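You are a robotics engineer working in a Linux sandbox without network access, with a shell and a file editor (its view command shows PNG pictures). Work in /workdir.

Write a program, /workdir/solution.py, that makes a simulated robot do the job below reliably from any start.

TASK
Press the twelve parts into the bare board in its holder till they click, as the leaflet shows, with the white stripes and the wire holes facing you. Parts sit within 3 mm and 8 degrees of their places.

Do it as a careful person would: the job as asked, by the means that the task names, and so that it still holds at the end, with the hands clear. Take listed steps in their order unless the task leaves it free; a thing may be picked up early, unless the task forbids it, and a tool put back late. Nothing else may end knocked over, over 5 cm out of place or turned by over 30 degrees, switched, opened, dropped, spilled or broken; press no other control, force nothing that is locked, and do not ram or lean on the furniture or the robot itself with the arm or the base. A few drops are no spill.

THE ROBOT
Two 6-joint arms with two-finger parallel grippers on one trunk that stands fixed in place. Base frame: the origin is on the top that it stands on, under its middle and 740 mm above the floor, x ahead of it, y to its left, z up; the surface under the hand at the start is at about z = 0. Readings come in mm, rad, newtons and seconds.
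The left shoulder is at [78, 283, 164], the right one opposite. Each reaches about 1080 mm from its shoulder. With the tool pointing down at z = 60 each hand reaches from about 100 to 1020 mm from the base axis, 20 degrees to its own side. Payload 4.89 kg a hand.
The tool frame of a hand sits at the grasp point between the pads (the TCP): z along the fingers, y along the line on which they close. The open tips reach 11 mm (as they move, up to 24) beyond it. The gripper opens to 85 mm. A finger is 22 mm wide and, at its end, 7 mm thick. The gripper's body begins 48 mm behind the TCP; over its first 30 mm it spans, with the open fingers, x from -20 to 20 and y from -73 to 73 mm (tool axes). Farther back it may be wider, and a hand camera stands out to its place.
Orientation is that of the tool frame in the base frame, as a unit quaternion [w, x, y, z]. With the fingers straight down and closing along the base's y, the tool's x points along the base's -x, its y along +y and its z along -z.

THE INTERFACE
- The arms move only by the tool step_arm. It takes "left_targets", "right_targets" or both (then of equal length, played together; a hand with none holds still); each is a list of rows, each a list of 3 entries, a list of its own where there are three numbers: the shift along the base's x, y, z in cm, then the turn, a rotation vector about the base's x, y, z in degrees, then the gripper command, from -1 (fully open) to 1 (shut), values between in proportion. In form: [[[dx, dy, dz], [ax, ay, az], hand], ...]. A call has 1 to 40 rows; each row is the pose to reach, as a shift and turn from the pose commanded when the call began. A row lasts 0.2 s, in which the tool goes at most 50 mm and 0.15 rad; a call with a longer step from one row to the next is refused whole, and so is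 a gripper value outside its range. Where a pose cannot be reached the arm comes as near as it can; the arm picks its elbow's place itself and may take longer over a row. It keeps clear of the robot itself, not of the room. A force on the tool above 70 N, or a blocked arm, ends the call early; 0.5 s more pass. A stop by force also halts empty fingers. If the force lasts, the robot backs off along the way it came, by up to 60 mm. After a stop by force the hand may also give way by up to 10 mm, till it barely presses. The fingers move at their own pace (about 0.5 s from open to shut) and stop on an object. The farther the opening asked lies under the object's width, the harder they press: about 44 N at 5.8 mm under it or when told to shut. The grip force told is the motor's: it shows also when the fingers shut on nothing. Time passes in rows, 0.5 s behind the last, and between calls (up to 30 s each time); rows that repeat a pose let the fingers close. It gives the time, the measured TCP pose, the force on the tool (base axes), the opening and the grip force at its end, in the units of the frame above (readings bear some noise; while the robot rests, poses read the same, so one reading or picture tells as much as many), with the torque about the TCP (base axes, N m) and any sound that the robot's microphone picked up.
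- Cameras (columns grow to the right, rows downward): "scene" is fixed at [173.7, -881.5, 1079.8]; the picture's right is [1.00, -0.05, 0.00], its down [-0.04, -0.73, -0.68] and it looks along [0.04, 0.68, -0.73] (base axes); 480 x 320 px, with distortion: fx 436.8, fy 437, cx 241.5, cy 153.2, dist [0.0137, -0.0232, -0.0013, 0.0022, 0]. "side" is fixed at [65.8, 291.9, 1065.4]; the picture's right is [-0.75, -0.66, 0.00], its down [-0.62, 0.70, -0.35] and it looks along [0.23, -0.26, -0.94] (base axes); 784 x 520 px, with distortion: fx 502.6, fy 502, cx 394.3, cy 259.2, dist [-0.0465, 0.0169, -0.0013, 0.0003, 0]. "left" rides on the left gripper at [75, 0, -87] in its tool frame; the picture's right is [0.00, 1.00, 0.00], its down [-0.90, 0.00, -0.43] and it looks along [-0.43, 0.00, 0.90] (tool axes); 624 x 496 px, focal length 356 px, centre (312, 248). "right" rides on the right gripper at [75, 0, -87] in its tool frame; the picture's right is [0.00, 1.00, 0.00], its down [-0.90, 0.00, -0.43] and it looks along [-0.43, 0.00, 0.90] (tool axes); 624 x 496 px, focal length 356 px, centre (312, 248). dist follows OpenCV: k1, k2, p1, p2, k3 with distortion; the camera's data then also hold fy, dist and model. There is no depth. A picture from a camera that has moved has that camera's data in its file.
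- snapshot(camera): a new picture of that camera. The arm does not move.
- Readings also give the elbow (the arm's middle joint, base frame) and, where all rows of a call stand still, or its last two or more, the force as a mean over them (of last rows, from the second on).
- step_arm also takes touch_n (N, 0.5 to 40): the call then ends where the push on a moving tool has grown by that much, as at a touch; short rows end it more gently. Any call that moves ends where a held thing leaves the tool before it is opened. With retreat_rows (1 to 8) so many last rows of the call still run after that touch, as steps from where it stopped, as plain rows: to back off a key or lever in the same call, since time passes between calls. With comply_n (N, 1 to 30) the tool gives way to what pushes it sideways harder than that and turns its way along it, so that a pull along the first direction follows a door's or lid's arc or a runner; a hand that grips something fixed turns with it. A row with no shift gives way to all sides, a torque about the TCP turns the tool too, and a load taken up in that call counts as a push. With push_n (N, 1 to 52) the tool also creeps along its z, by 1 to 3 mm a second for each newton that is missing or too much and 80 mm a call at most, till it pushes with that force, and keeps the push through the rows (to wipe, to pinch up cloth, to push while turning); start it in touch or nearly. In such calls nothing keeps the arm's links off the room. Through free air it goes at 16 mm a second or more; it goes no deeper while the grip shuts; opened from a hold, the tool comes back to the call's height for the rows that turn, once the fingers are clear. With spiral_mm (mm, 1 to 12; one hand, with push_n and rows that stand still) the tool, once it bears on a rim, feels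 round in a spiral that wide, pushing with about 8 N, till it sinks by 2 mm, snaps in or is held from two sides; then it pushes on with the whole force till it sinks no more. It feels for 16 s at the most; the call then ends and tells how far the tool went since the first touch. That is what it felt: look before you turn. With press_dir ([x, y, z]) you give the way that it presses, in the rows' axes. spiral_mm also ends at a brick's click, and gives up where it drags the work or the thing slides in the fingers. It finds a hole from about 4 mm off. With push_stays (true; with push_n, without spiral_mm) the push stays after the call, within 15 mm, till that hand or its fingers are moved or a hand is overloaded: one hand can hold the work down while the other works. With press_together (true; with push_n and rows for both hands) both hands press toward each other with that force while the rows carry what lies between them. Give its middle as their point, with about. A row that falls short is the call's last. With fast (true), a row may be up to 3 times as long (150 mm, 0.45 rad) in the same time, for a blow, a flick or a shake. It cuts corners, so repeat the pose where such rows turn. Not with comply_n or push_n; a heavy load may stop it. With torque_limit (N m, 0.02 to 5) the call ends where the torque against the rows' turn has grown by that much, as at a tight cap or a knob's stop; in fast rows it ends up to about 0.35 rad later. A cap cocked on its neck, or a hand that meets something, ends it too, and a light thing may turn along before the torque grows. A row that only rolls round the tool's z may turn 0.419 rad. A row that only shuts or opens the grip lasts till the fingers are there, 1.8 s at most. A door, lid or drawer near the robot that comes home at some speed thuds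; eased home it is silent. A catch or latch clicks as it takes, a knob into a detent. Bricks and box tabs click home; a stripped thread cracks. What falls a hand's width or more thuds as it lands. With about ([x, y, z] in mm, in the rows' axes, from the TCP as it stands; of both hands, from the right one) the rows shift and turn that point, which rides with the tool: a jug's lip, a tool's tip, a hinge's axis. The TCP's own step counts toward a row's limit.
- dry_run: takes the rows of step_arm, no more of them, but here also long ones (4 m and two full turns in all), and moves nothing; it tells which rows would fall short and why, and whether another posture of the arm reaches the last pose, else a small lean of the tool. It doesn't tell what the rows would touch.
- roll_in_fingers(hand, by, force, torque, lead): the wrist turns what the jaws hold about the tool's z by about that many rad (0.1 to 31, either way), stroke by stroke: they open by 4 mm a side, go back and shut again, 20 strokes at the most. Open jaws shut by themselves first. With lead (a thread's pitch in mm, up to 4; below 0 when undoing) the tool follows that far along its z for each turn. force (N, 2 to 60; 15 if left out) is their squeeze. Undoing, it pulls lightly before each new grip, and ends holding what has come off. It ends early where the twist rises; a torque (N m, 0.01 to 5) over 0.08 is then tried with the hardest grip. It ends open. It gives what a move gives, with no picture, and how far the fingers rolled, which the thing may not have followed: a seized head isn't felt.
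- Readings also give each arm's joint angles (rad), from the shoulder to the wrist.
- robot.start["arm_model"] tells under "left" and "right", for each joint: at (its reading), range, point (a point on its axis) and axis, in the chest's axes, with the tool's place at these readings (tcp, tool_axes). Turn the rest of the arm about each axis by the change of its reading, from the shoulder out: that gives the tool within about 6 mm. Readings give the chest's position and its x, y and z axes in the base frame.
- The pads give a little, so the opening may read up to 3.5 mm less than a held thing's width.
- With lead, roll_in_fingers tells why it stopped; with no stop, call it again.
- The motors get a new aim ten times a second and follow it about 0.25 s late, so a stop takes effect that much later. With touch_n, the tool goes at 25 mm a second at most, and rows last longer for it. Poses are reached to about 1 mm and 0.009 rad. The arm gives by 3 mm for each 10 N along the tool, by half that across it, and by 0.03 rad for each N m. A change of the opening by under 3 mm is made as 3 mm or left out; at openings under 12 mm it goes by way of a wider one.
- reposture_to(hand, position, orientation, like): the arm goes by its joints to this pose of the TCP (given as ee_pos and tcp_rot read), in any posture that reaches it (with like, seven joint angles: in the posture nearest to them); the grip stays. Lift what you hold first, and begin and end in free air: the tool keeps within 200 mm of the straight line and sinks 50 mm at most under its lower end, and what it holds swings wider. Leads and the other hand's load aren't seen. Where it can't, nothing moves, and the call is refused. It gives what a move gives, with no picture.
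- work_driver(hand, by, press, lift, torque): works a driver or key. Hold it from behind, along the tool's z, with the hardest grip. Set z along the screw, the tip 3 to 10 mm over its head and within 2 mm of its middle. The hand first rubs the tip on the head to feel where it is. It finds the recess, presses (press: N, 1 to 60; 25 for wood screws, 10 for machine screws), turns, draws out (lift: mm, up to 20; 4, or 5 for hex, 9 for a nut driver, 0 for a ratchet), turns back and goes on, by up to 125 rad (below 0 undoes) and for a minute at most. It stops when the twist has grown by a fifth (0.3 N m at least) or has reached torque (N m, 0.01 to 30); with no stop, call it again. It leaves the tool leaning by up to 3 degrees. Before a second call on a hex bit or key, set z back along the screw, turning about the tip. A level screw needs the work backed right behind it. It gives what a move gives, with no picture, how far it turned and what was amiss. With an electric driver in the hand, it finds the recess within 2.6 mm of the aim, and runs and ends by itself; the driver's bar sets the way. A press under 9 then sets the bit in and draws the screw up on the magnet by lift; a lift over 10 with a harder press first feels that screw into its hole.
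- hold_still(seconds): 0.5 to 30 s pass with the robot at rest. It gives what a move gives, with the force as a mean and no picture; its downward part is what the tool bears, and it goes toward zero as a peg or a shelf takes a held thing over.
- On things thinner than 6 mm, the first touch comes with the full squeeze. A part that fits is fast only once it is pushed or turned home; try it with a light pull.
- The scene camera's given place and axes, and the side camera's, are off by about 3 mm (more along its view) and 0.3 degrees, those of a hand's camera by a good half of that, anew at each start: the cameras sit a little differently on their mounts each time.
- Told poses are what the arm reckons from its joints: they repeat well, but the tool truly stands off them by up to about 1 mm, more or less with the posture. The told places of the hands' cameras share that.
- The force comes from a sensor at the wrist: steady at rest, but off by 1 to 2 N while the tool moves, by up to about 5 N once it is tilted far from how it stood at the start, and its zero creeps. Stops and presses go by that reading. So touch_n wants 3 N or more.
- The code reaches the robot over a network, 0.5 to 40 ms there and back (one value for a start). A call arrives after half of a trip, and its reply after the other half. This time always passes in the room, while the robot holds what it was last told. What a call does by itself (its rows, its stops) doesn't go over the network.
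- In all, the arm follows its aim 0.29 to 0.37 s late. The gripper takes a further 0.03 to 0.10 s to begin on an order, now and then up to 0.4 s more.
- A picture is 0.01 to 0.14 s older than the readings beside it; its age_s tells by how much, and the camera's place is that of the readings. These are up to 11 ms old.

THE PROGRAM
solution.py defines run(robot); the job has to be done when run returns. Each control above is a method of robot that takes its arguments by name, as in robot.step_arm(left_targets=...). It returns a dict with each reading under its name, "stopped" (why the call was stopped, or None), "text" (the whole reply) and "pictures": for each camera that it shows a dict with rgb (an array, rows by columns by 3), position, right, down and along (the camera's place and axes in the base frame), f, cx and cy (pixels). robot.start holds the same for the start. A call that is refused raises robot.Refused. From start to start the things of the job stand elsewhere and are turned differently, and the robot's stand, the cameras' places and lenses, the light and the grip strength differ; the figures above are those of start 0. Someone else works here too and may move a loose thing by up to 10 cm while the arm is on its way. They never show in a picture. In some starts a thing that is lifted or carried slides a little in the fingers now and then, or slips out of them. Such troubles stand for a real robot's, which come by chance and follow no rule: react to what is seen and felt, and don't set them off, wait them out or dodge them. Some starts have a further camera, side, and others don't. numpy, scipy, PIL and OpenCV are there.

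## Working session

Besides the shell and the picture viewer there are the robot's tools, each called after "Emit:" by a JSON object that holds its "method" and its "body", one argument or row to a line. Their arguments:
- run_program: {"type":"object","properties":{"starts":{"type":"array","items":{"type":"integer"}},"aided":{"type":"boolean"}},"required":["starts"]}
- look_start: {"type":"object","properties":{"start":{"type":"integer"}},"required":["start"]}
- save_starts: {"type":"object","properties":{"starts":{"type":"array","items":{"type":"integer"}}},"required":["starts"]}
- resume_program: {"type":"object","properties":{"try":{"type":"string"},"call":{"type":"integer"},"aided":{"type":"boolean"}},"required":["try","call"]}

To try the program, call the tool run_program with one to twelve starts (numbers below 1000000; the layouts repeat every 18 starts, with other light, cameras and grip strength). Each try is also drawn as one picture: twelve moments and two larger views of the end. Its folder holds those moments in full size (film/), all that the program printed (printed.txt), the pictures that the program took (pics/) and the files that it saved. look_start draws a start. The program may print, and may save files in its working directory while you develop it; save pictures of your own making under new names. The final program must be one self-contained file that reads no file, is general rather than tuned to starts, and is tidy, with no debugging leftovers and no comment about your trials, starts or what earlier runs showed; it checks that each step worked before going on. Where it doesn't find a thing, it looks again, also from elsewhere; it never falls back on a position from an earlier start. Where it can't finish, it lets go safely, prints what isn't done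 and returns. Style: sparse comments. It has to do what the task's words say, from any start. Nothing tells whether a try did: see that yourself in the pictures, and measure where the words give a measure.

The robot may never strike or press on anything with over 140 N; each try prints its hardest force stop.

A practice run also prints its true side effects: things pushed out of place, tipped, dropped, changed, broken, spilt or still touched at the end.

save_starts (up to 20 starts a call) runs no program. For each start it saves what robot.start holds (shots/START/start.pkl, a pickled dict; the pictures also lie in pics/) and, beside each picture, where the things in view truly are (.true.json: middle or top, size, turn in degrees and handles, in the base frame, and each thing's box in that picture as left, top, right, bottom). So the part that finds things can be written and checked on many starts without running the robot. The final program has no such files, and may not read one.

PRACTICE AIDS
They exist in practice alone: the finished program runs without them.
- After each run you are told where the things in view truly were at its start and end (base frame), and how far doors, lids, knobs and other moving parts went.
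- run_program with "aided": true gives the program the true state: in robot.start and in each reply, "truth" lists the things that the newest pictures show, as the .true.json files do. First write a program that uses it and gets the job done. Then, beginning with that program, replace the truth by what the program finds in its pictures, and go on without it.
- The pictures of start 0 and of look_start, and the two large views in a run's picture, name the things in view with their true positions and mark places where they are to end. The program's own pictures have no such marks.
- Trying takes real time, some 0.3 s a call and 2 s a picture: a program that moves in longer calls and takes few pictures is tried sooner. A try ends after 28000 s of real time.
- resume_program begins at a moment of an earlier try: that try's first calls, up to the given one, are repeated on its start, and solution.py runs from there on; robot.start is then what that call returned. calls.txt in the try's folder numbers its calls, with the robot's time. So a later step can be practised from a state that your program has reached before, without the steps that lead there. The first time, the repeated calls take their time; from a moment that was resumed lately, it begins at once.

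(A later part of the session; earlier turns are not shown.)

Emit:
{"method": "run_program", "body": {
  "starts": [0],
  "aided": true
}}

```text
start 0: the program ran to its end; ended at 30 s after 26 calls; force stops 0; side effects: none; picture: runs/002_start0/film.png
truly, at the start (base frame, mm): black capacitor middle [261.0, 409.0, 31.0], turned -83.0 degrees; black capacitor middle [346.0, -366.0, 31.0], turned 171.0 degrees; yellow transformer middle [277.0, 274.0, 27.0], turned 7.0 degrees; heat sink middle [368.0, -232.0, 28.0], turned -99.0 degrees; copper choke middle [202.0, 265.0, 26.0], turned -83.0 degrees; red film capacitor middle [293.0, -220.0, 19.0], turned -9.0 degrees; brown capacitor middle [194.0, 332.0, 23.0], turned 7.0 degrees; brown capacitor middle [357.0, -299.0, 23.0], turned -99.0 degrees; blue relay middle [269.0, 342.0, 21.0], turned -83.0 degrees; blue relay middle [271.0, -354.0, 21.0], turned -99.0 degrees; orange terminal block middle [185.0, 400.0, 20.0], turned -83.0 degrees; grey terminal block middle [282.0, -287.0, 20.0], turned -99.0 degrees; leaflet middle [563.0, 30.0, 133.0], turned -99.0 degrees; right parts tray middle [319.0, -293.0, 6.0], turned -99.0 degrees; left parts tray middle [231.0, 337.0, 6.0], turned -83.0 degrees
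truly, at the end (base frame, mm): black capacitor middle [261.0, 409.0, 31.0], turned -83.0 degrees; black capacitor middle [346.0, -366.0, 31.0], turned 171.0 degrees; yellow transformer middle [277.0, 274.0, 27.0], turned 7.0 degrees; heat sink middle [368.0, -232.0, 28.0], turned -99.0 degrees; copper choke middle [202.0, 265.0, 26.0], turned -83.0 degrees; red film capacitor middle [293.0, -220.0, 19.0], turned -9.0 degrees; brown capacitor middle [194.0, 332.0, 23.0], turned 7.0 degrees; brown capacitor middle [357.0, -299.0, 23.0], turned -99.0 degrees; blue relay middle [269.0, 342.0, 21.0], turned -83.0 degrees; blue relay middle [271.0, -354.0, 21.0], turned -99.0 degrees; orange terminal block middle [185.0, 400.0, 20.0], turned -83.0 degrees; grey terminal block middle [282.0, -287.0, 20.0], turned -99.0 degrees; right parts tray middle [319.0, -293.0, 6.0], turned -99.0 degrees; left parts tray middle [231.0, 337.0, 6.0], turned -83.0 degrees; leaflet middle [563.0, 30.0, 133.0], turned -99.0 degrees
3, 115.9]
right_tcp_rot: [0.084, -0.001, 0.996, 0.002]
right_wrist_force: [0.4, -0.1, 0.2]
right_mean force: [0.52, -0.14, 0.08]
right_wrist_torque: [0.0, 0.08, 0.02]
right_opening: 85.3
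right_finger_force: 0.1
right_joint angles: [-0.04, -0.716, 0.0, 2.67, 2.124, 1.56, -0.04]
right_elbow: [-218.0, -401.9, 484.8]
left joints allow a turn about the tool's z of: [2.793, -3.142]
chest position: [-0.1, 0.0, 164.0]
chest axes: [[1.0, 0.0, 0.0], [0.0, 1.0, 0.0], [0.0, 0.0, 1.0]]
['stopped', 'text', 'time_s', 'left_ee_pos', 'left_tcp_rot', 'left_wrist_force', 'left_mean force', 'left_wrist_torque', 'left_opening', 'left_finger_force', 'left_joint angles', 'left_elbow', 'right_ee_pos', 'right_tcp_rot', 'right_wrist_force', 'right_mean force', 'right_wrist_torque', 'right_opening', 'right_finger_force', 'right_joint angles', 'right_elbow', "left joints allow a turn about the tool's z of", 'chest position', 'chest axes', 'truth', 'pictures'] []
taken dict_keys(['stopped', 'text', 'taken', 'truth', 'pictures'])
time_s: 29.6
left_ee_pos: [235.7, 337.0, 120.1]
left_tcp_rot: [-0.056, -0.001, 0.998, 0.001]
left_wrist_force: [0.1, -0.2, 0.5]
left_wrist_torque: [0.03, -0.01, 0.0]
left_opening: 85.3
left_finger_force: 0.0
left_joint angles: [-0.267, -0.813, 0.0, 2.602, 1.681, 1.602, -0.264]
left_elbow: [-236.0, 331.8, 456.1]
left hand out of reach, approached as far as the arm can: row 4 (row 4: the arm would meet the robot's body; short by 8.0 mm and 0.087 rad)
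right_ee_pos: [289.0, -292.3, 115.9]
right_tcp_rot: [0.084, -0.001, 0.996, 0.002]
right_wrist_force: [0.3, -0.2, 0.1]
right_wrist_torque: [0.02, 0.06, 0.02]
right_opening: 85.3
right_finger_force: 0.0
right_joint angles: [-0.04, -0.714, 0.0, 2.67, 2.124, 1.56, -0.04]
right_elbow: [-218.0, -401.9, 484.8]
left joints allow a turn about the tool's z of: [0.524, 0.0]
chest position: [-0.1, 0.0, 164.0]
chest axes: [[1.0, 0.0001, 0.0], [-0.0001, 1.0, 0.0], [0.0, 0.0, 1.0]]
['stopped', 'text', 'time_s', 'left_ee_pos', 'left_tcp_rot', 'left_wrist_force', 'left_wrist_torque', 'left_opening', 'left_finger_force', 'left_joint angles', 'left_elbow', 'left hand out of reach, approached as far as the arm can', 'right_ee_pos', 'right_tcp_rot', 'right_wrist_force', 'right_wrist_torque', 'right_opening', 'right_finger_force', 'right_joint angles', 'right_elbow', "left joints allow a turn about the tool's z of", 'chest position', 'chest axes', 'truth', 'pictures'] []
taken dict_keys(['stopped', 'text', 'taken', 'truth', 'pictures'])
```

```bash
cd /workdir; ls runs/002_start0 runs/002_start0/pics; cat runs/002_start0/calls.txt | cut -c1-200; grep -n "reach\|turn about" runs/002_start0/printed.txt
```

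```text
runs/002_start0:
calls.txt
film
film.png
pics
printed.txt
solution.py

runs/002_start0/pics:
000_left.json
000_left.png
000_right.json
000_right.png
000_scene.json
000_scene.png
000_side.json
000_side.png
005_right.json
005_right.png
007_right.json
007_right.png
009_right.json
009_right.png
012_right.json
012_right.png
014_right.json
014_right.png
016_right.json
016_right.png
019_right.json
019_right.png
021_right.json
021_right.png
023_right.json
023_right.png
026_right.json
026_right.png
028_left.json
028_left.png
030_left.json
030_left.png
1 2.2 s step_arm
2 4.4 s step_arm
3 6.8 s step_arm
4 6.8 s snapshot
5 8.6 s step_arm
6 8.6 s snapshot
7 10.8 s step_arm
8 10.8 s snapshot
9 13.0 s step_arm
10 13.0 s snapshot
11 15.0 s step_arm
12 15.0 s snapshot
13 18.0 s step_arm
14 18.0 s snapshot
15 19.6 s step_arm
16 19.6 s snapshot
17 21.2 s step_arm
18 21.2 s snapshot
19 23.8 s step_arm
20 23.8 s snapshot
21 26.0 s step_arm
22 26.0 s snapshot
23 28.2 s step_arm
24 28.2 s snapshot
25 29.6 s step_arm
26 29.6 s snapshot
20:right joints allow a turn about the tool's z of: [2.618, -3.316]
23:['stopped', 'text', 'time_s', 'left_ee_pos', 'left_tcp_rot', 'left_wrist_force', 'left_mean force', 'left_wrist_torque', 'left_opening', 'left_finger_force', 'left_joint angles', 'left_elbow', 'right_ee_pos', 'right_tcp_rot', 'right_wrist_force', 'right_mean force', 'right_wrist_torque', 'right_opening', 'right_finger_force', 'right_joint angles', 'right_elbow', "right joints allow a turn about the tool's z of", 'chest position', 'chest axes', 'truth', 'pictures'] []
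43:left joints allow a turn about the tool's z of: [2.793, -3.142]
46:['stopped', 'text', 'time_s', 'left_ee_pos', 'left_tcp_rot', 'left_wrist_force', 'left_mean force', 'left_wrist_torque', 'left_opening', 'left_finger_force', 'left_joint angles', 'left_elbow', 'right_ee_pos', 'right_tcp_rot', 'right_wrist_force', 'right_mean force', 'right_wrist_torque', 'right_opening', 'right_finger_force', 'right_joint angles', 'right_elbow', "left joints allow a turn about the tool's z of", 'chest position', 'chest axes', 'truth', 'pictures'] []
66:right joints allow a turn about the tool's z of: [1.92, -4.014]
69:['stopped', 'text', 'time_s', 'left_ee_pos', 'left_tcp_rot', 'left_wrist_force', 'left_mean force', 'left_wrist_torque', 'left_opening', 'left_finger_force', 'left_joint angles', 'left_elbow', 'right_ee_pos', 'right_tcp_rot', 'right_wrist_force', 'right_mean force', 'right_wrist_torque', 'right_opening', 'right_finger_force', 'right_joint angles', 'right_elbow', "right joints allow a turn about the tool's z of", 'chest position', 'chest axes', 'truth', 'pictures'] []
90:right joints allow a turn about the tool's z of: [2.269, -3.665]
93:['stopped', 'text', 'time_s', 'left_ee_pos', 'left_tcp_rot', 'left_wrist_force', 'left_mean force', 'left_wrist_torque', 'left_opening', 'left_finger_force', 'left_joint angles', 'left_elbow', 'right_ee_pos', 'right_tcp_rot', 'right_wrist_force', 'right_mean force', 'right_wrist_torque', 'right_opening', 'right_finger_force', 'right_joint angles', 'right_elbow', "right joints allow a turn about the tool's z of", 'chest position', 'chest axes', 'truth', 'pictures'] []
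114:right joints allow a turn about the tool's z of: [2.094, -4.014]
117:['stopped', 'text', 'time_s', 'left_ee_pos', 'left_tcp_rot', 'left_wrist_force', 'left_mean force', 'left_wrist_torque', 'left_opening', 'left_finger_force', 'left_joint angles', 'left_elbow', 'right_ee_pos', 'right_tcp_rot', 'right_wrist_force', 'right_mean force', 'right_wrist_torque', 'right_opening', 'right_finger_force', 'right_joint angles', 'right_elbow', "right joints allow a turn about the tool's z of", 'chest position', 'chest axes', 'truth', 'pictures'] []
138:right joints allow a turn about the tool's z of: [2.269, -3.665]
141:['stopped', 'text', 'time_s', 'left_ee_pos', 'left_tcp_rot', 'left_wrist_force', 'left_mean force', 'left_wrist_torque', 'left_opening', 'left_finger_force', 'left_joint angles', 'left_elbow', 'right_ee_pos', 'right_tcp_rot', 'right_wrist_force', 'right_mean force', 'right_wrist_torque', 'right_opening', 'right_finger_force', 'right_joint angles', 'right_elbow', "right joints allow a turn about the tool's z of", 'chest position', 'chest axes', 'truth', 'pictures'] []
162:right joints allow a turn about the tool's z of: [2.094, -4.014]
165:['stopped', 'text', 'time_s', 'left_ee_pos', 'left_tcp_rot', 'left_wrist_force', 'left_mean force', 'left_wrist_torque', 'left_opening', 'left_finger_force', 'left_joint angles', 'left_elbow', 'right_ee_pos', 'right_tcp_rot', 'right_wrist_force', 'right_mean force', 'right_wrist_torque', 'right_opening', 'right_finger_force', 'right_joint angles', 'right_elbow', "right joints allow a turn about the tool's z of", 'chest position', 'chest axes', 'truth', 'pictures'] []
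186:right joints allow a turn about the tool's z of: [2.443, -3.491]
189:['stopped', 'text', 'time_s', 'left_ee_pos', 'left_tcp_rot', 'left_wrist_force', 'left_mean force', 'left_wrist_torque', 'left_opening', 'left_finger_force', 'left_joint angles', 'left_elbow', 'right_ee_pos', 'right_tcp_rot', 'right_wrist_force', 'right_mean force', 'right_wrist_torque', 'right_opening', 'right_finger_force', 'right_joint angles', 'right_elbow', "right joints allow a turn about the tool's z of", 'chest position', 'chest axes', 'truth', 'pictures'] []
210:right joints allow a turn about the tool's z of: [2.269, -3.665]
213:['stopped', 'text', 'time_s', 'left_ee_pos', 'left_tcp_rot', 'left_wrist_force', 'left_mean force', 'left_wrist_torque', 'left_opening', 'left_finger_force', 'left_joint angles', 'left_elbow', 'right_ee_pos', 'right_tcp_rot', 'right_wrist_force', 'right_mean force', 'right_wrist_torque', 'right_opening', 'right_finger_force', 'right_joint angles', 'right_elbow', "right joints allow a turn about the tool's z of", 'chest position', 'chest axes', 'truth', 'pictures'] []
234:right joints allow a turn about the tool's z of: [2.443, -3.491]
237:['stopped', 'text', 'time_s', 'left_ee_pos', 'left_tcp_rot', 'left_wrist_force', 'left_mean force', 'left_wrist_torque', 'left_opening', 'left_finger_force', 'left_joint angles', 'left_elbow', 'right_ee_pos', 'right_tcp_rot', 'right_wrist_force', 'right_mean force', 'right_wrist_torque', 'right_opening', 'right_finger_force', 'right_joint angles', 'right_elbow', "right joints allow a turn about the tool's z of", 'chest position', 'chest axes', 'truth', 'pictures'] []
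258:right joints allow a turn about the tool's z of: [2.967, -2.967]
261:['stopped', 'text', 'time_s', 'left_ee_pos', 'left_tcp_rot', 'left_wrist_force', 'left_mean force', 'left_wrist_torque', 'left_opening', 'left_finger_force', 'left_joint angles', 'left_elbow', 'right_ee_pos', 'right_tcp_rot', 'right_wrist_force', 'right_mean force', 'right_wrist_torque', 'right_opening', 'right_finger_force', 'right_joint angles', 'right_elbow', "right joints allow a turn about the tool's z of", 'chest position', 'chest axes', 'truth', 'pictures'] []
282:right joints allow a turn about the tool's z of: [2.967, -2.967]
285:['stopped', 'text', 'time_s', 'left_ee_pos', 'left_tcp_rot', 'left_wrist_force', 'left_mean force', 'left_wrist_torque', 'left_opening', 'left_finger_force', 'left_joint angles', 'left_elbow', 'right_ee_pos', 'right_tcp_rot', 'right_wrist_force', 'right_mean force', 'right_wrist_torque', 'right_opening', 'right_finger_force', 'right_joint angles', 'right_elbow', "right joints allow a turn about the tool's z of", 'chest position', 'chest axes', 'truth', 'pictures'] []
306:left joints allow a turn about the tool's z of: [2.793, -3.142]
309:['stopped', 'text', 'time_s', 'left_ee_pos', 'left_tcp_rot', 'left_wrist_force', 'left_mean force', 'left_wrist_torque', 'left_opening', 'left_finger_force', 'left_joint angles', 'left_elbow', 'right_ee_pos', 'right_tcp_rot', 'right_wrist_force', 'right_mean force', 'right_wrist_torque', 'right_opening', 'right_finger_force', 'right_joint angles', 'right_elbow', "left joints allow a turn about the tool's z of", 'chest position', 'chest axes', 'truth', 'pictures'] []
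320:left hand out of reach, approached as far as the arm can: row 4 (row 4: the arm would meet the robot's body; short by 8.0 mm and 0.087 rad)
329:left joints allow a turn about the tool's z of: [0.524, 0.0]
332:['stopped', 'text', 'time_s', 'left_ee_pos', 'left_tcp_rot', 'left_wrist_force', 'left_wrist_torque', 'left_opening', 'left_finger_force', 'left_joint angles', 'left_elbow', 'left hand out of reach, approached as far as the arm can', 'right_ee_pos', 'right_tcp_rot', 'right_wrist_force', 'right_wrist_torque', 'right_opening', 'right_finger_force', 'right_joint angles', 'right_elbow', "left joints allow a turn about the tool's z of", 'chest position', 'chest axes', 'truth', 'pictures'] []
```

View /workdir/runs/002_start0/film.png

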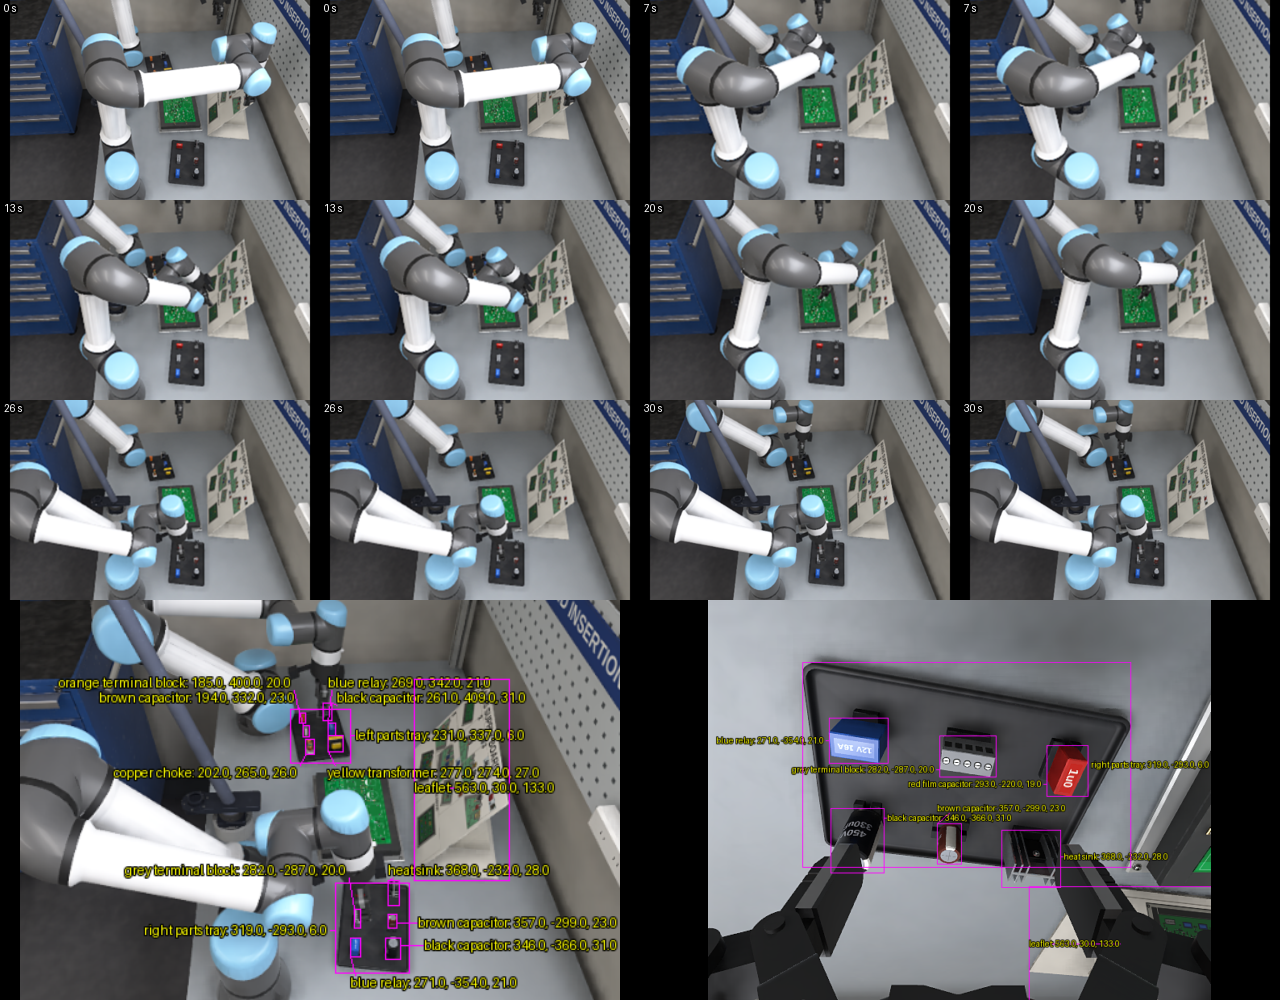

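```bash
cd /workdir; python3 -c "
import cv2, numpy as np
def L(n): return cv2.rotate(cv2.imread(f'runs/002_start0/pics/{n}.png'),cv2.ROTATE_180)
a=[L(n) for n in ['009_right','007_right','014_right','012_right']]
im=np.vstack([np.hstack(a[:2]),np.hstack(a[2:])])
cv2.imwrite('tmp/a.png',cv2.resize(im,None,fx=1.5,fy=1.5,interpolation=cv2.INTER_CUBIC))
cv2.imwrite('tmp/b.png',cv2.resize(L('005_right'),None,fx=2,fy=2,interpolation=cv2.INTER_CUBIC))
"
```

```text
(no output)
```

View /workdir/tmp/a.png

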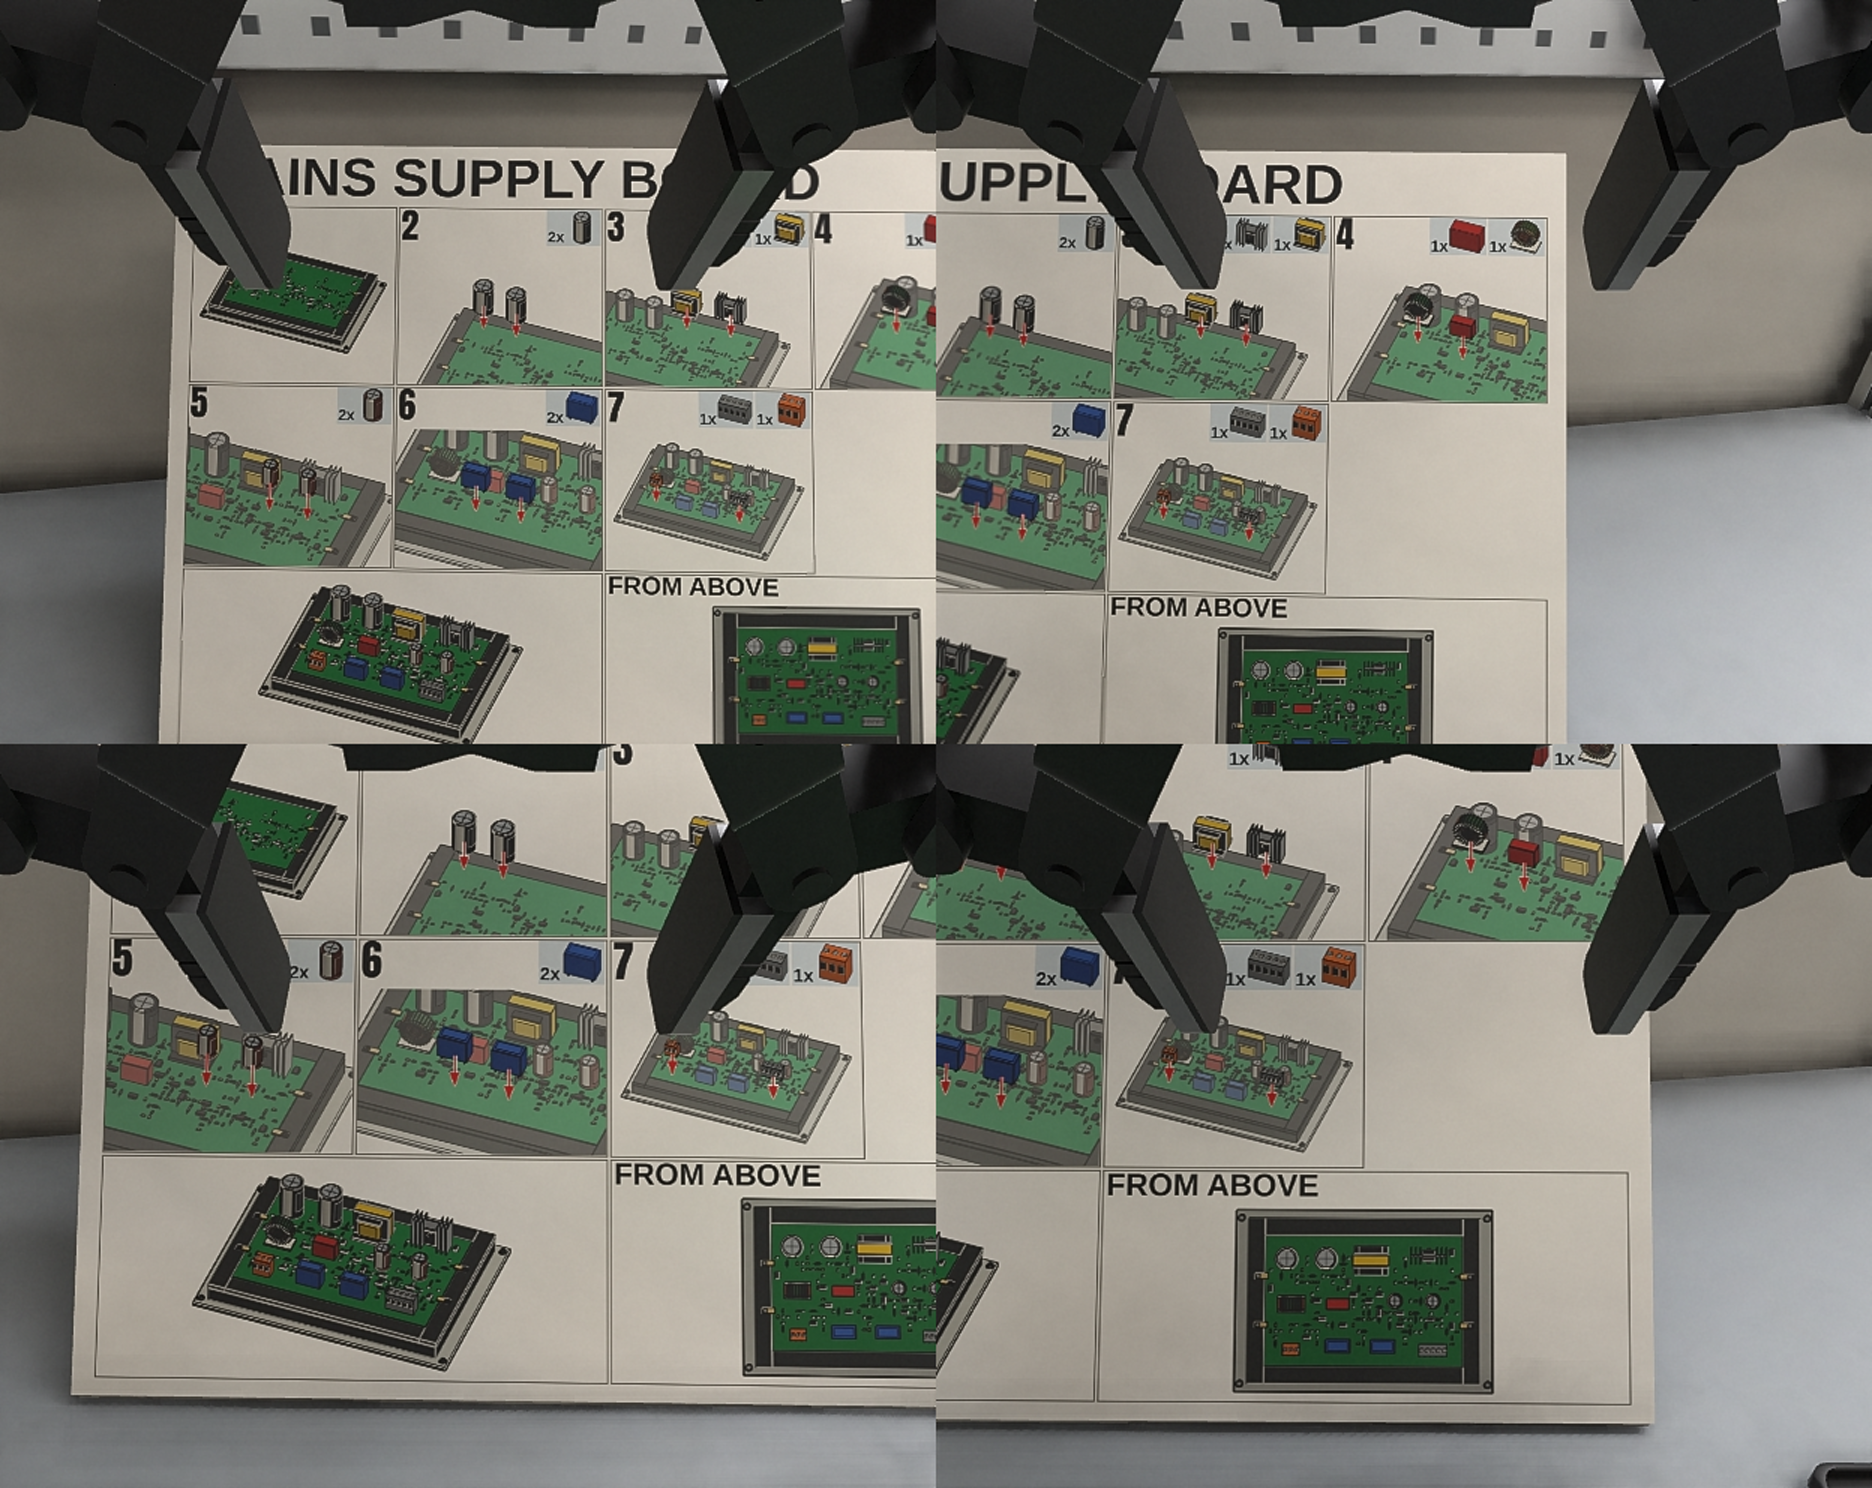

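View /workdir/tmp/b.png

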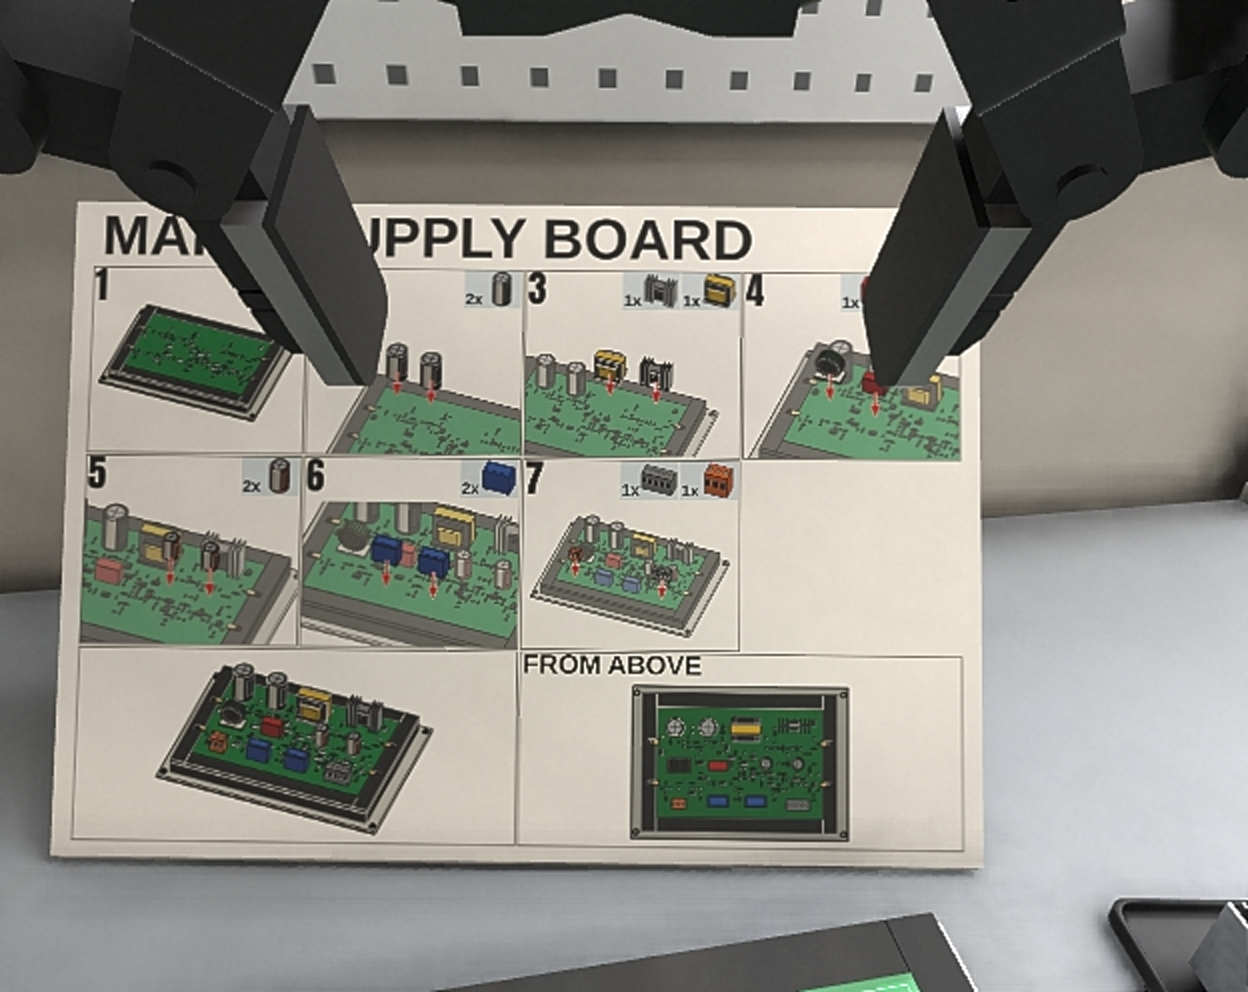

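```bash
cd /workdir; python3 -c "
import cv2, numpy as np
def L(n): return cv2.rotate(cv2.imread(f'runs/002_start0/pics/{n}.png'),cv2.ROTATE_180)
a=[L(n) for n in ['019_right','021_right']]
im=np.hstack(a[:2])
cv2.imwrite('tmp/a.png',cv2.resize(im,None,fx=1.6,fy=1.6,interpolation=cv2.INTER_CUBIC))
a=[L(n) for n in ['028_left','023_right','030_left','026_right']]
im=np.vstack([np.hstack(a[:2]),np.hstack(a[2:])])
cv2.imwrite('tmp/b.png',cv2.resize(im,None,fx=1.5,fy=1.5,interpolation=cv2.INTER_CUBIC))
"
```

```text
(no output)
```

View /workdir/tmp/a.png

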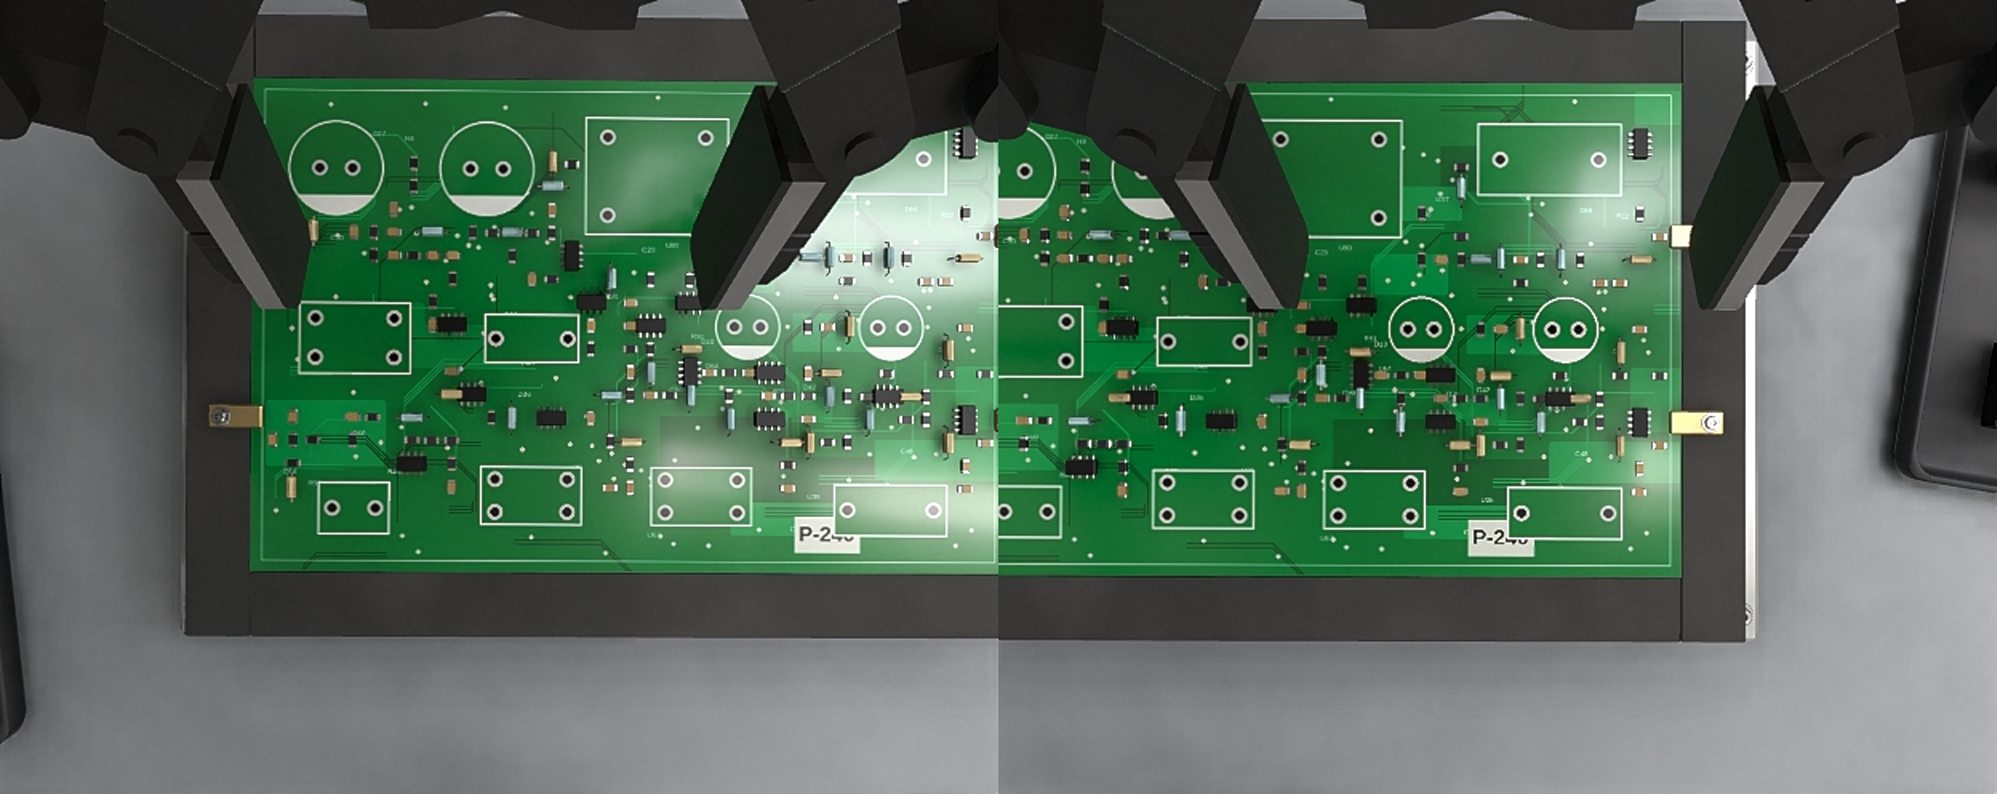

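View /workdir/tmp/b.png

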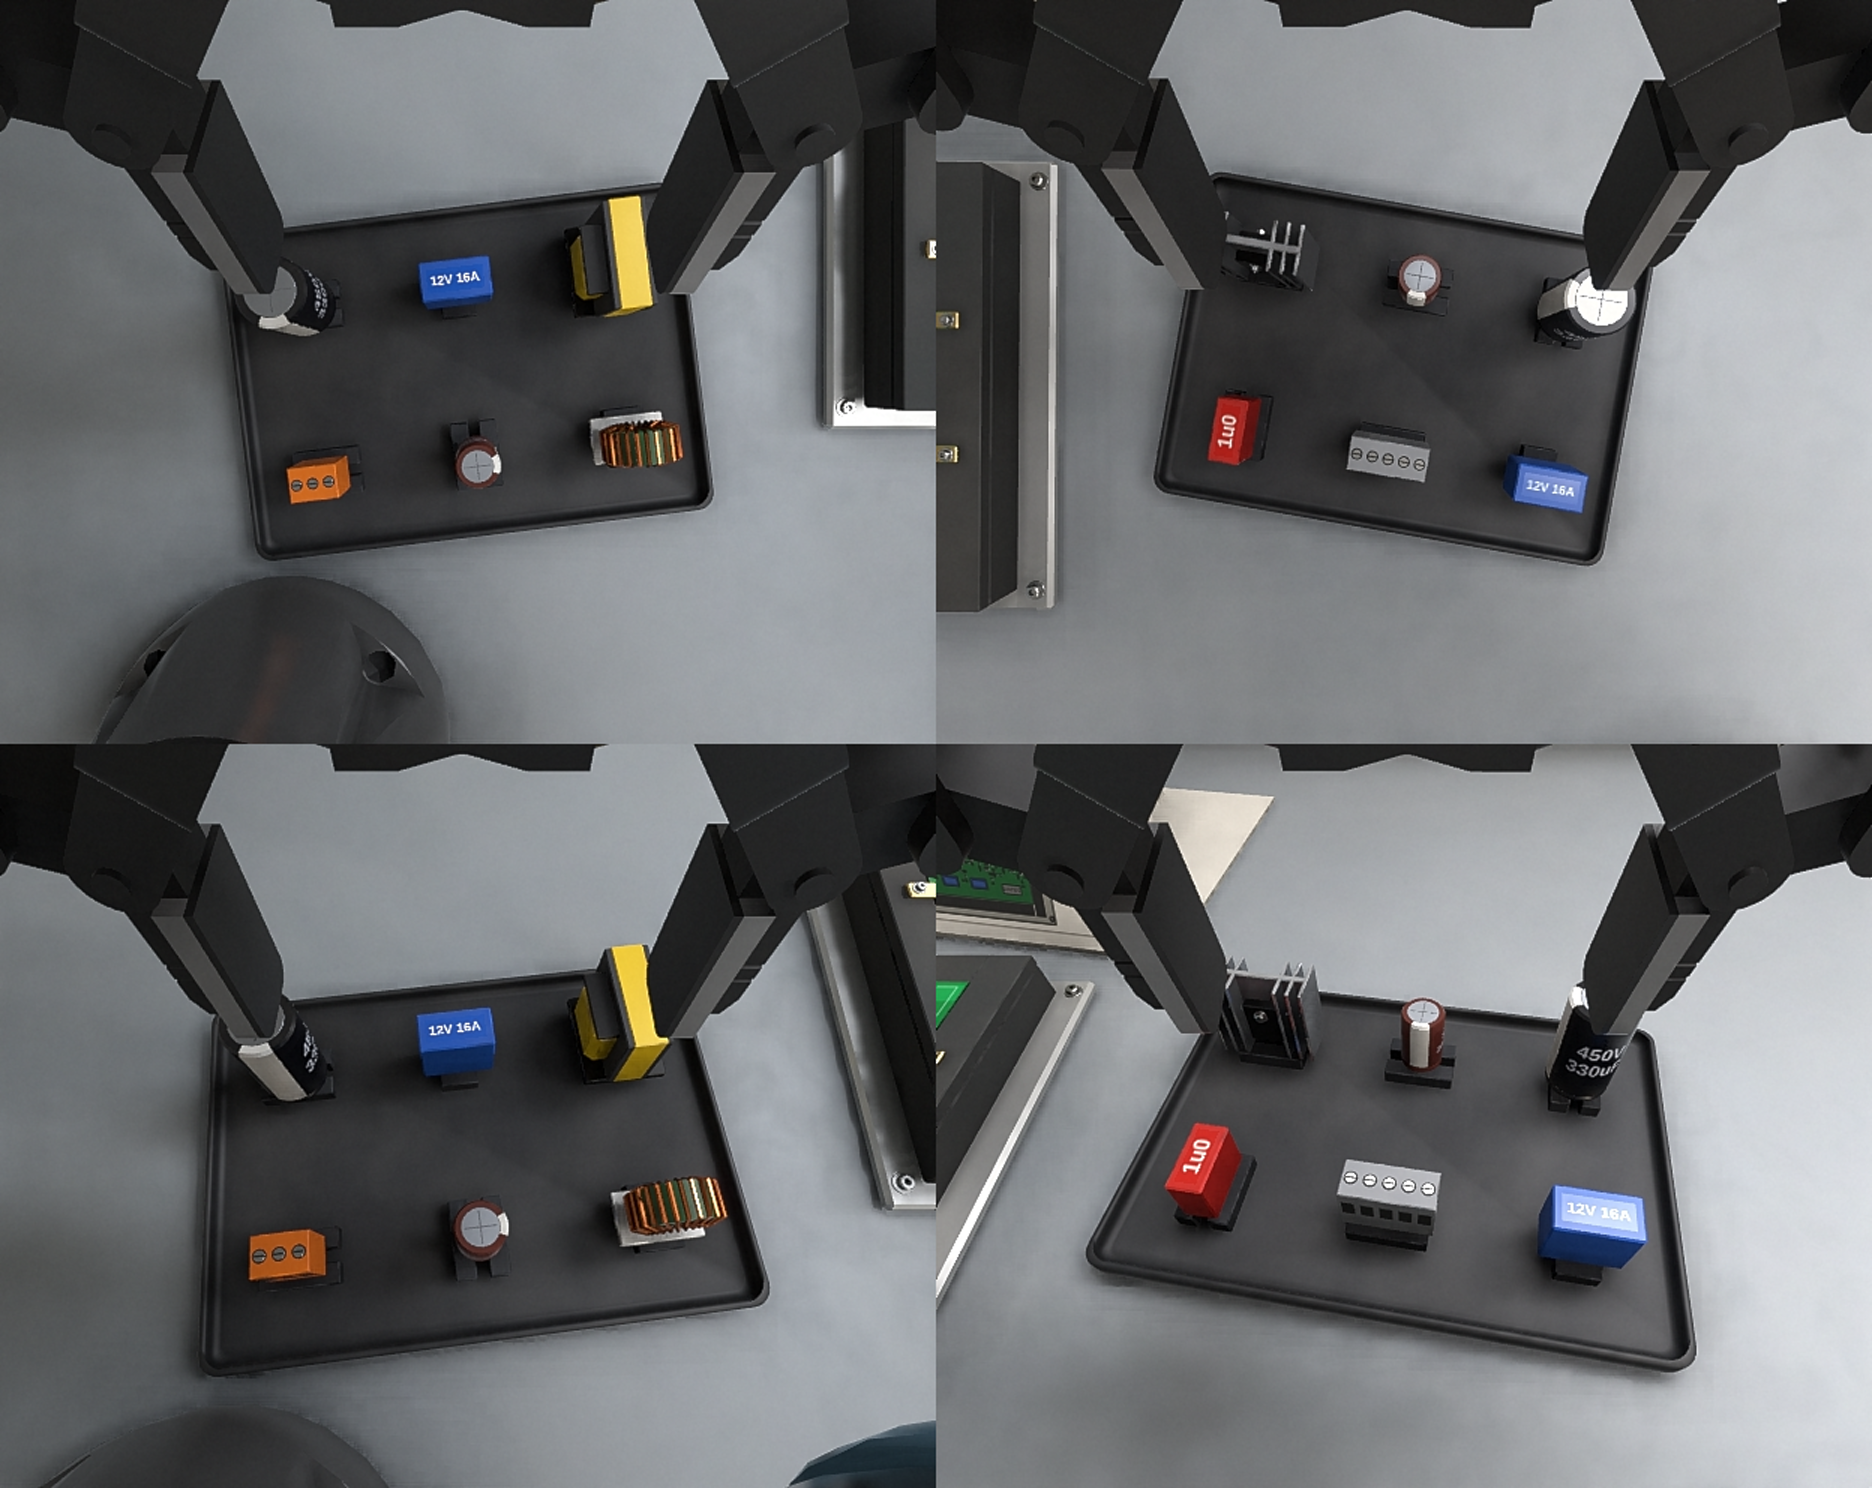

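```bash
cd /workdir; cat > tmp/rel.py <<'EOF'
import json,glob,pickle,numpy as np,collections
acc=collections.defaultdict(list)
for i in range(18):
    th={}
    for f in sorted(glob.glob(f'shots/{i}/pics/*.true.json')):
        for t in json.load(open(f))['things']:
            th[(t['name'],tuple(t['centre']))]=t
    th=list(th.values())
    out=[]
    for side,ref in (('left','orange terminal block'),('right','grey terminal block')):
        r=[t for t in th if t['name']==ref][0]
        a=np.radians(r['yaw']);R=np.array([[np.cos(a),-np.sin(a)],[np.sin(a),np.cos(a)]])
        off=np.array([-68,-38]) if side=='left' else np.array([0,-38])
        c=np.array(r['centre'][:2])-R@off
        out.append((side,c.round(),r['yaw']+90))
        for t in th:
            d=R.T@(np.array(t['centre'][:2])-c)
            if abs(d[0])<100 and abs(d[1])<70:
                acc[side,t['name']].append((*d,(t['yaw']-r['yaw']+180)%360-180))
    print(i,out)
for k,v in sorted(acc.items()):
    v=np.array(v);print(k,len(v),v.mean(0).round(1),v.std(0).round(1))
EOF
python3 tmp/rel.py; cat runs/002_start0/pics/019_right.json; sed -n 1,25p runs/002_start0/printed.txt
```

```text
0 [('left', array([231., 337.]), 7.0), ('right', array([ 320., -293.]), -9.0)]
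1 [('left', array([189., 224.]), 18.0), ('right', array([ 257., -375.]), -11.0)]
2 [('left', array([289., 309.]), -24.0), ('right', array([ 249., -324.]), -13.0)]
3 [('left', array([303., 353.]), 17.0), ('right', array([ 269., -291.]), 25.0)]
4 [('left', array([309., 353.]), -14.0), ('right', array([ 279., -319.]), 22.0)]
5 [('left', array([335., 320.]), 15.0), ('right', array([ 228., -302.]), -16.0)]
6 [('left', array([260., 417.]), -2.0), ('right', array([ 149., -216.]), -1.0)]
7 [('left', array([327., 413.]), 5.0), ('right', array([ 220., -207.]), 30.0)]
8 [('left', array([303., 324.]), 25.0), ('right', array([ 325., -279.]), 12.0)]
9 [('left', array([218., 246.]), 6.0), ('right', array([ 322., -406.]), -4.0)]
10 [('left', array([354., 455.]), -9.0), ('right', array([ 178., -201.]), 10.0)]
11 [('left', array([221., 152.]), 4.0), ('right', array([ 246., -516.]), 17.0)]
12 [('left', array([242., 331.]), 23.0), ('right', array([ 204., -277.]), -2.0)]
13 [('left', array([324., 416.]), 5.0), ('right', array([ 192., -201.]), -29.0)]
14 [('left', array([358., 461.]), 1.0), ('right', array([ 274., -186.]), -23.0)]
15 [('left', array([261., 357.]), -5.0), ('right', array([ 327., -316.]), -4.0)]
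16 [('left', array([254., 407.]), 13.0), ('right', array([ 206., -250.]), 8.0)]
17 [('left', array([298., 416.]), 14.0), ('right', array([ 165., -193.]), -16.0)]
('left', 'black capacitor') 18 [-67.7  38.1   0. ] [0.6 0.4 0. ]
('left', 'blue relay') 18 [ 0.3 37.9  0. ] [0.6 0.4 0. ]
('left', 'brown capacitor') 17 [  0.1 -38.3  90. ] [0.3 0.6 0. ]
('left', 'copper choke') 18 [ 68.  -38.2   0. ] [0.4 0.7 0. ]
('left', 'left parts tray') 11 [ 0.1 -0.1  0. ] [0.4 0.4 0. ]
('left', 'orange terminal block') 18 [-68. -38.   0.] [0. 0. 0.]
('left', 'yellow transformer') 18 [68.2 37.8 90. ] [0.6 0.8 0. ]
('right', 'black capacitor') 18 [ 68.  38. -90.] [0.4 0.4 0. ]
('right', 'blue relay') 18 [ 67.9 -38.    0. ] [0.4 0.5 0. ]
('right', 'brown capacitor') 18 [ 0.2 38.1  0. ] [0.5 0.4 0. ]
('right', 'grey terminal block') 18 [ -0. -38.   0.] [0. 0. 0.]
('right', 'heat sink') 18 [-67.8  38.    0. ] [0.4 0.6 0. ]
('right', 'red film capacitor') 18 [-68.1 -37.8  90. ] [0.3 0.6 0. ]
('right', 'right parts tray') 9 [ 0.1 -0.2  0. ] [0.4 0.3 0. ]
{"position": [288.8, 59.6, 201.0], "right": [-0.0003, 1.0, -0.0028], "down": [1.0, 0.0003, 0.0031], "along": [0.0031, -0.0028, -1.0], "f": 355.6, "cx": 312.0, "cy": 248.0, "age_s": 0.023}time_s: 2.2
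left_ee_pos: [527.7, 346.3, 318.2]
left_tcp_rot: [0.0, 0.0, 1.0, 0.0]
left_wrist_force: [0.1, -0.1, 0.0]
left_mean force: [0.01, 0.02, -0.08]
left_wrist_torque: [0.01, 0.01, 0.0]
left_opening: 85.3
left_finger_force: 0.0
left_joint angles: [-0.131, -0.087, 0.0, 1.726, 1.639, 1.571, -0.131]
left_elbow: [24.0, 407.9, 587.0]
right_ee_pos: [329.6, -190.3, 330.1]
right_tcp_rot: [0.0, 0.001, 1.0, 0.001]
right_wrist_force: [0.2, -0.3, 0.1]
right_mean force: [-0.55, -0.1, 0.05]
right_wrist_torque: [0.04, 0.04, 0.01]
right_opening: 85.3
right_finger_force: 0.1
right_joint angles: [0.318, -0.396, 0.0, 1.927, 1.531, 1.569, 0.319]
right_elbow: [-98.0, -463.9, 555.9]
right joints allow a turn about the tool's z of: [2.618, -3.316]
chest position: [-0.1, 0.0, 164.0]
chest axes: [[1.0, 0.0, 0.0], [0.0, 1.0, 0.0], [0.0, 0.0, 1.0]]
['stopped', 'text', 'time_s', 'left_ee_pos', 'left_tcp_rot', 'left_wrist_force', 'left_mean force', 'left_wrist_torque', 'left_opening', 'left_finger_force', 'left_joint angles', 'left_elbow', 'right_ee_pos', 'right_tcp_rot', 'right_wrist_force', 'right_mean force', 'right_wrist_torque', 'right_opening', 'right_finger_force', 'right_joint angles', 'right_elbow', "right joints allow a turn about the tool's z of", 'chest position', 'chest axes', 'truth', 'pictures'] []
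time_s: 4.4
left_ee_pos: [330.1, 345.9, 330.0]
```

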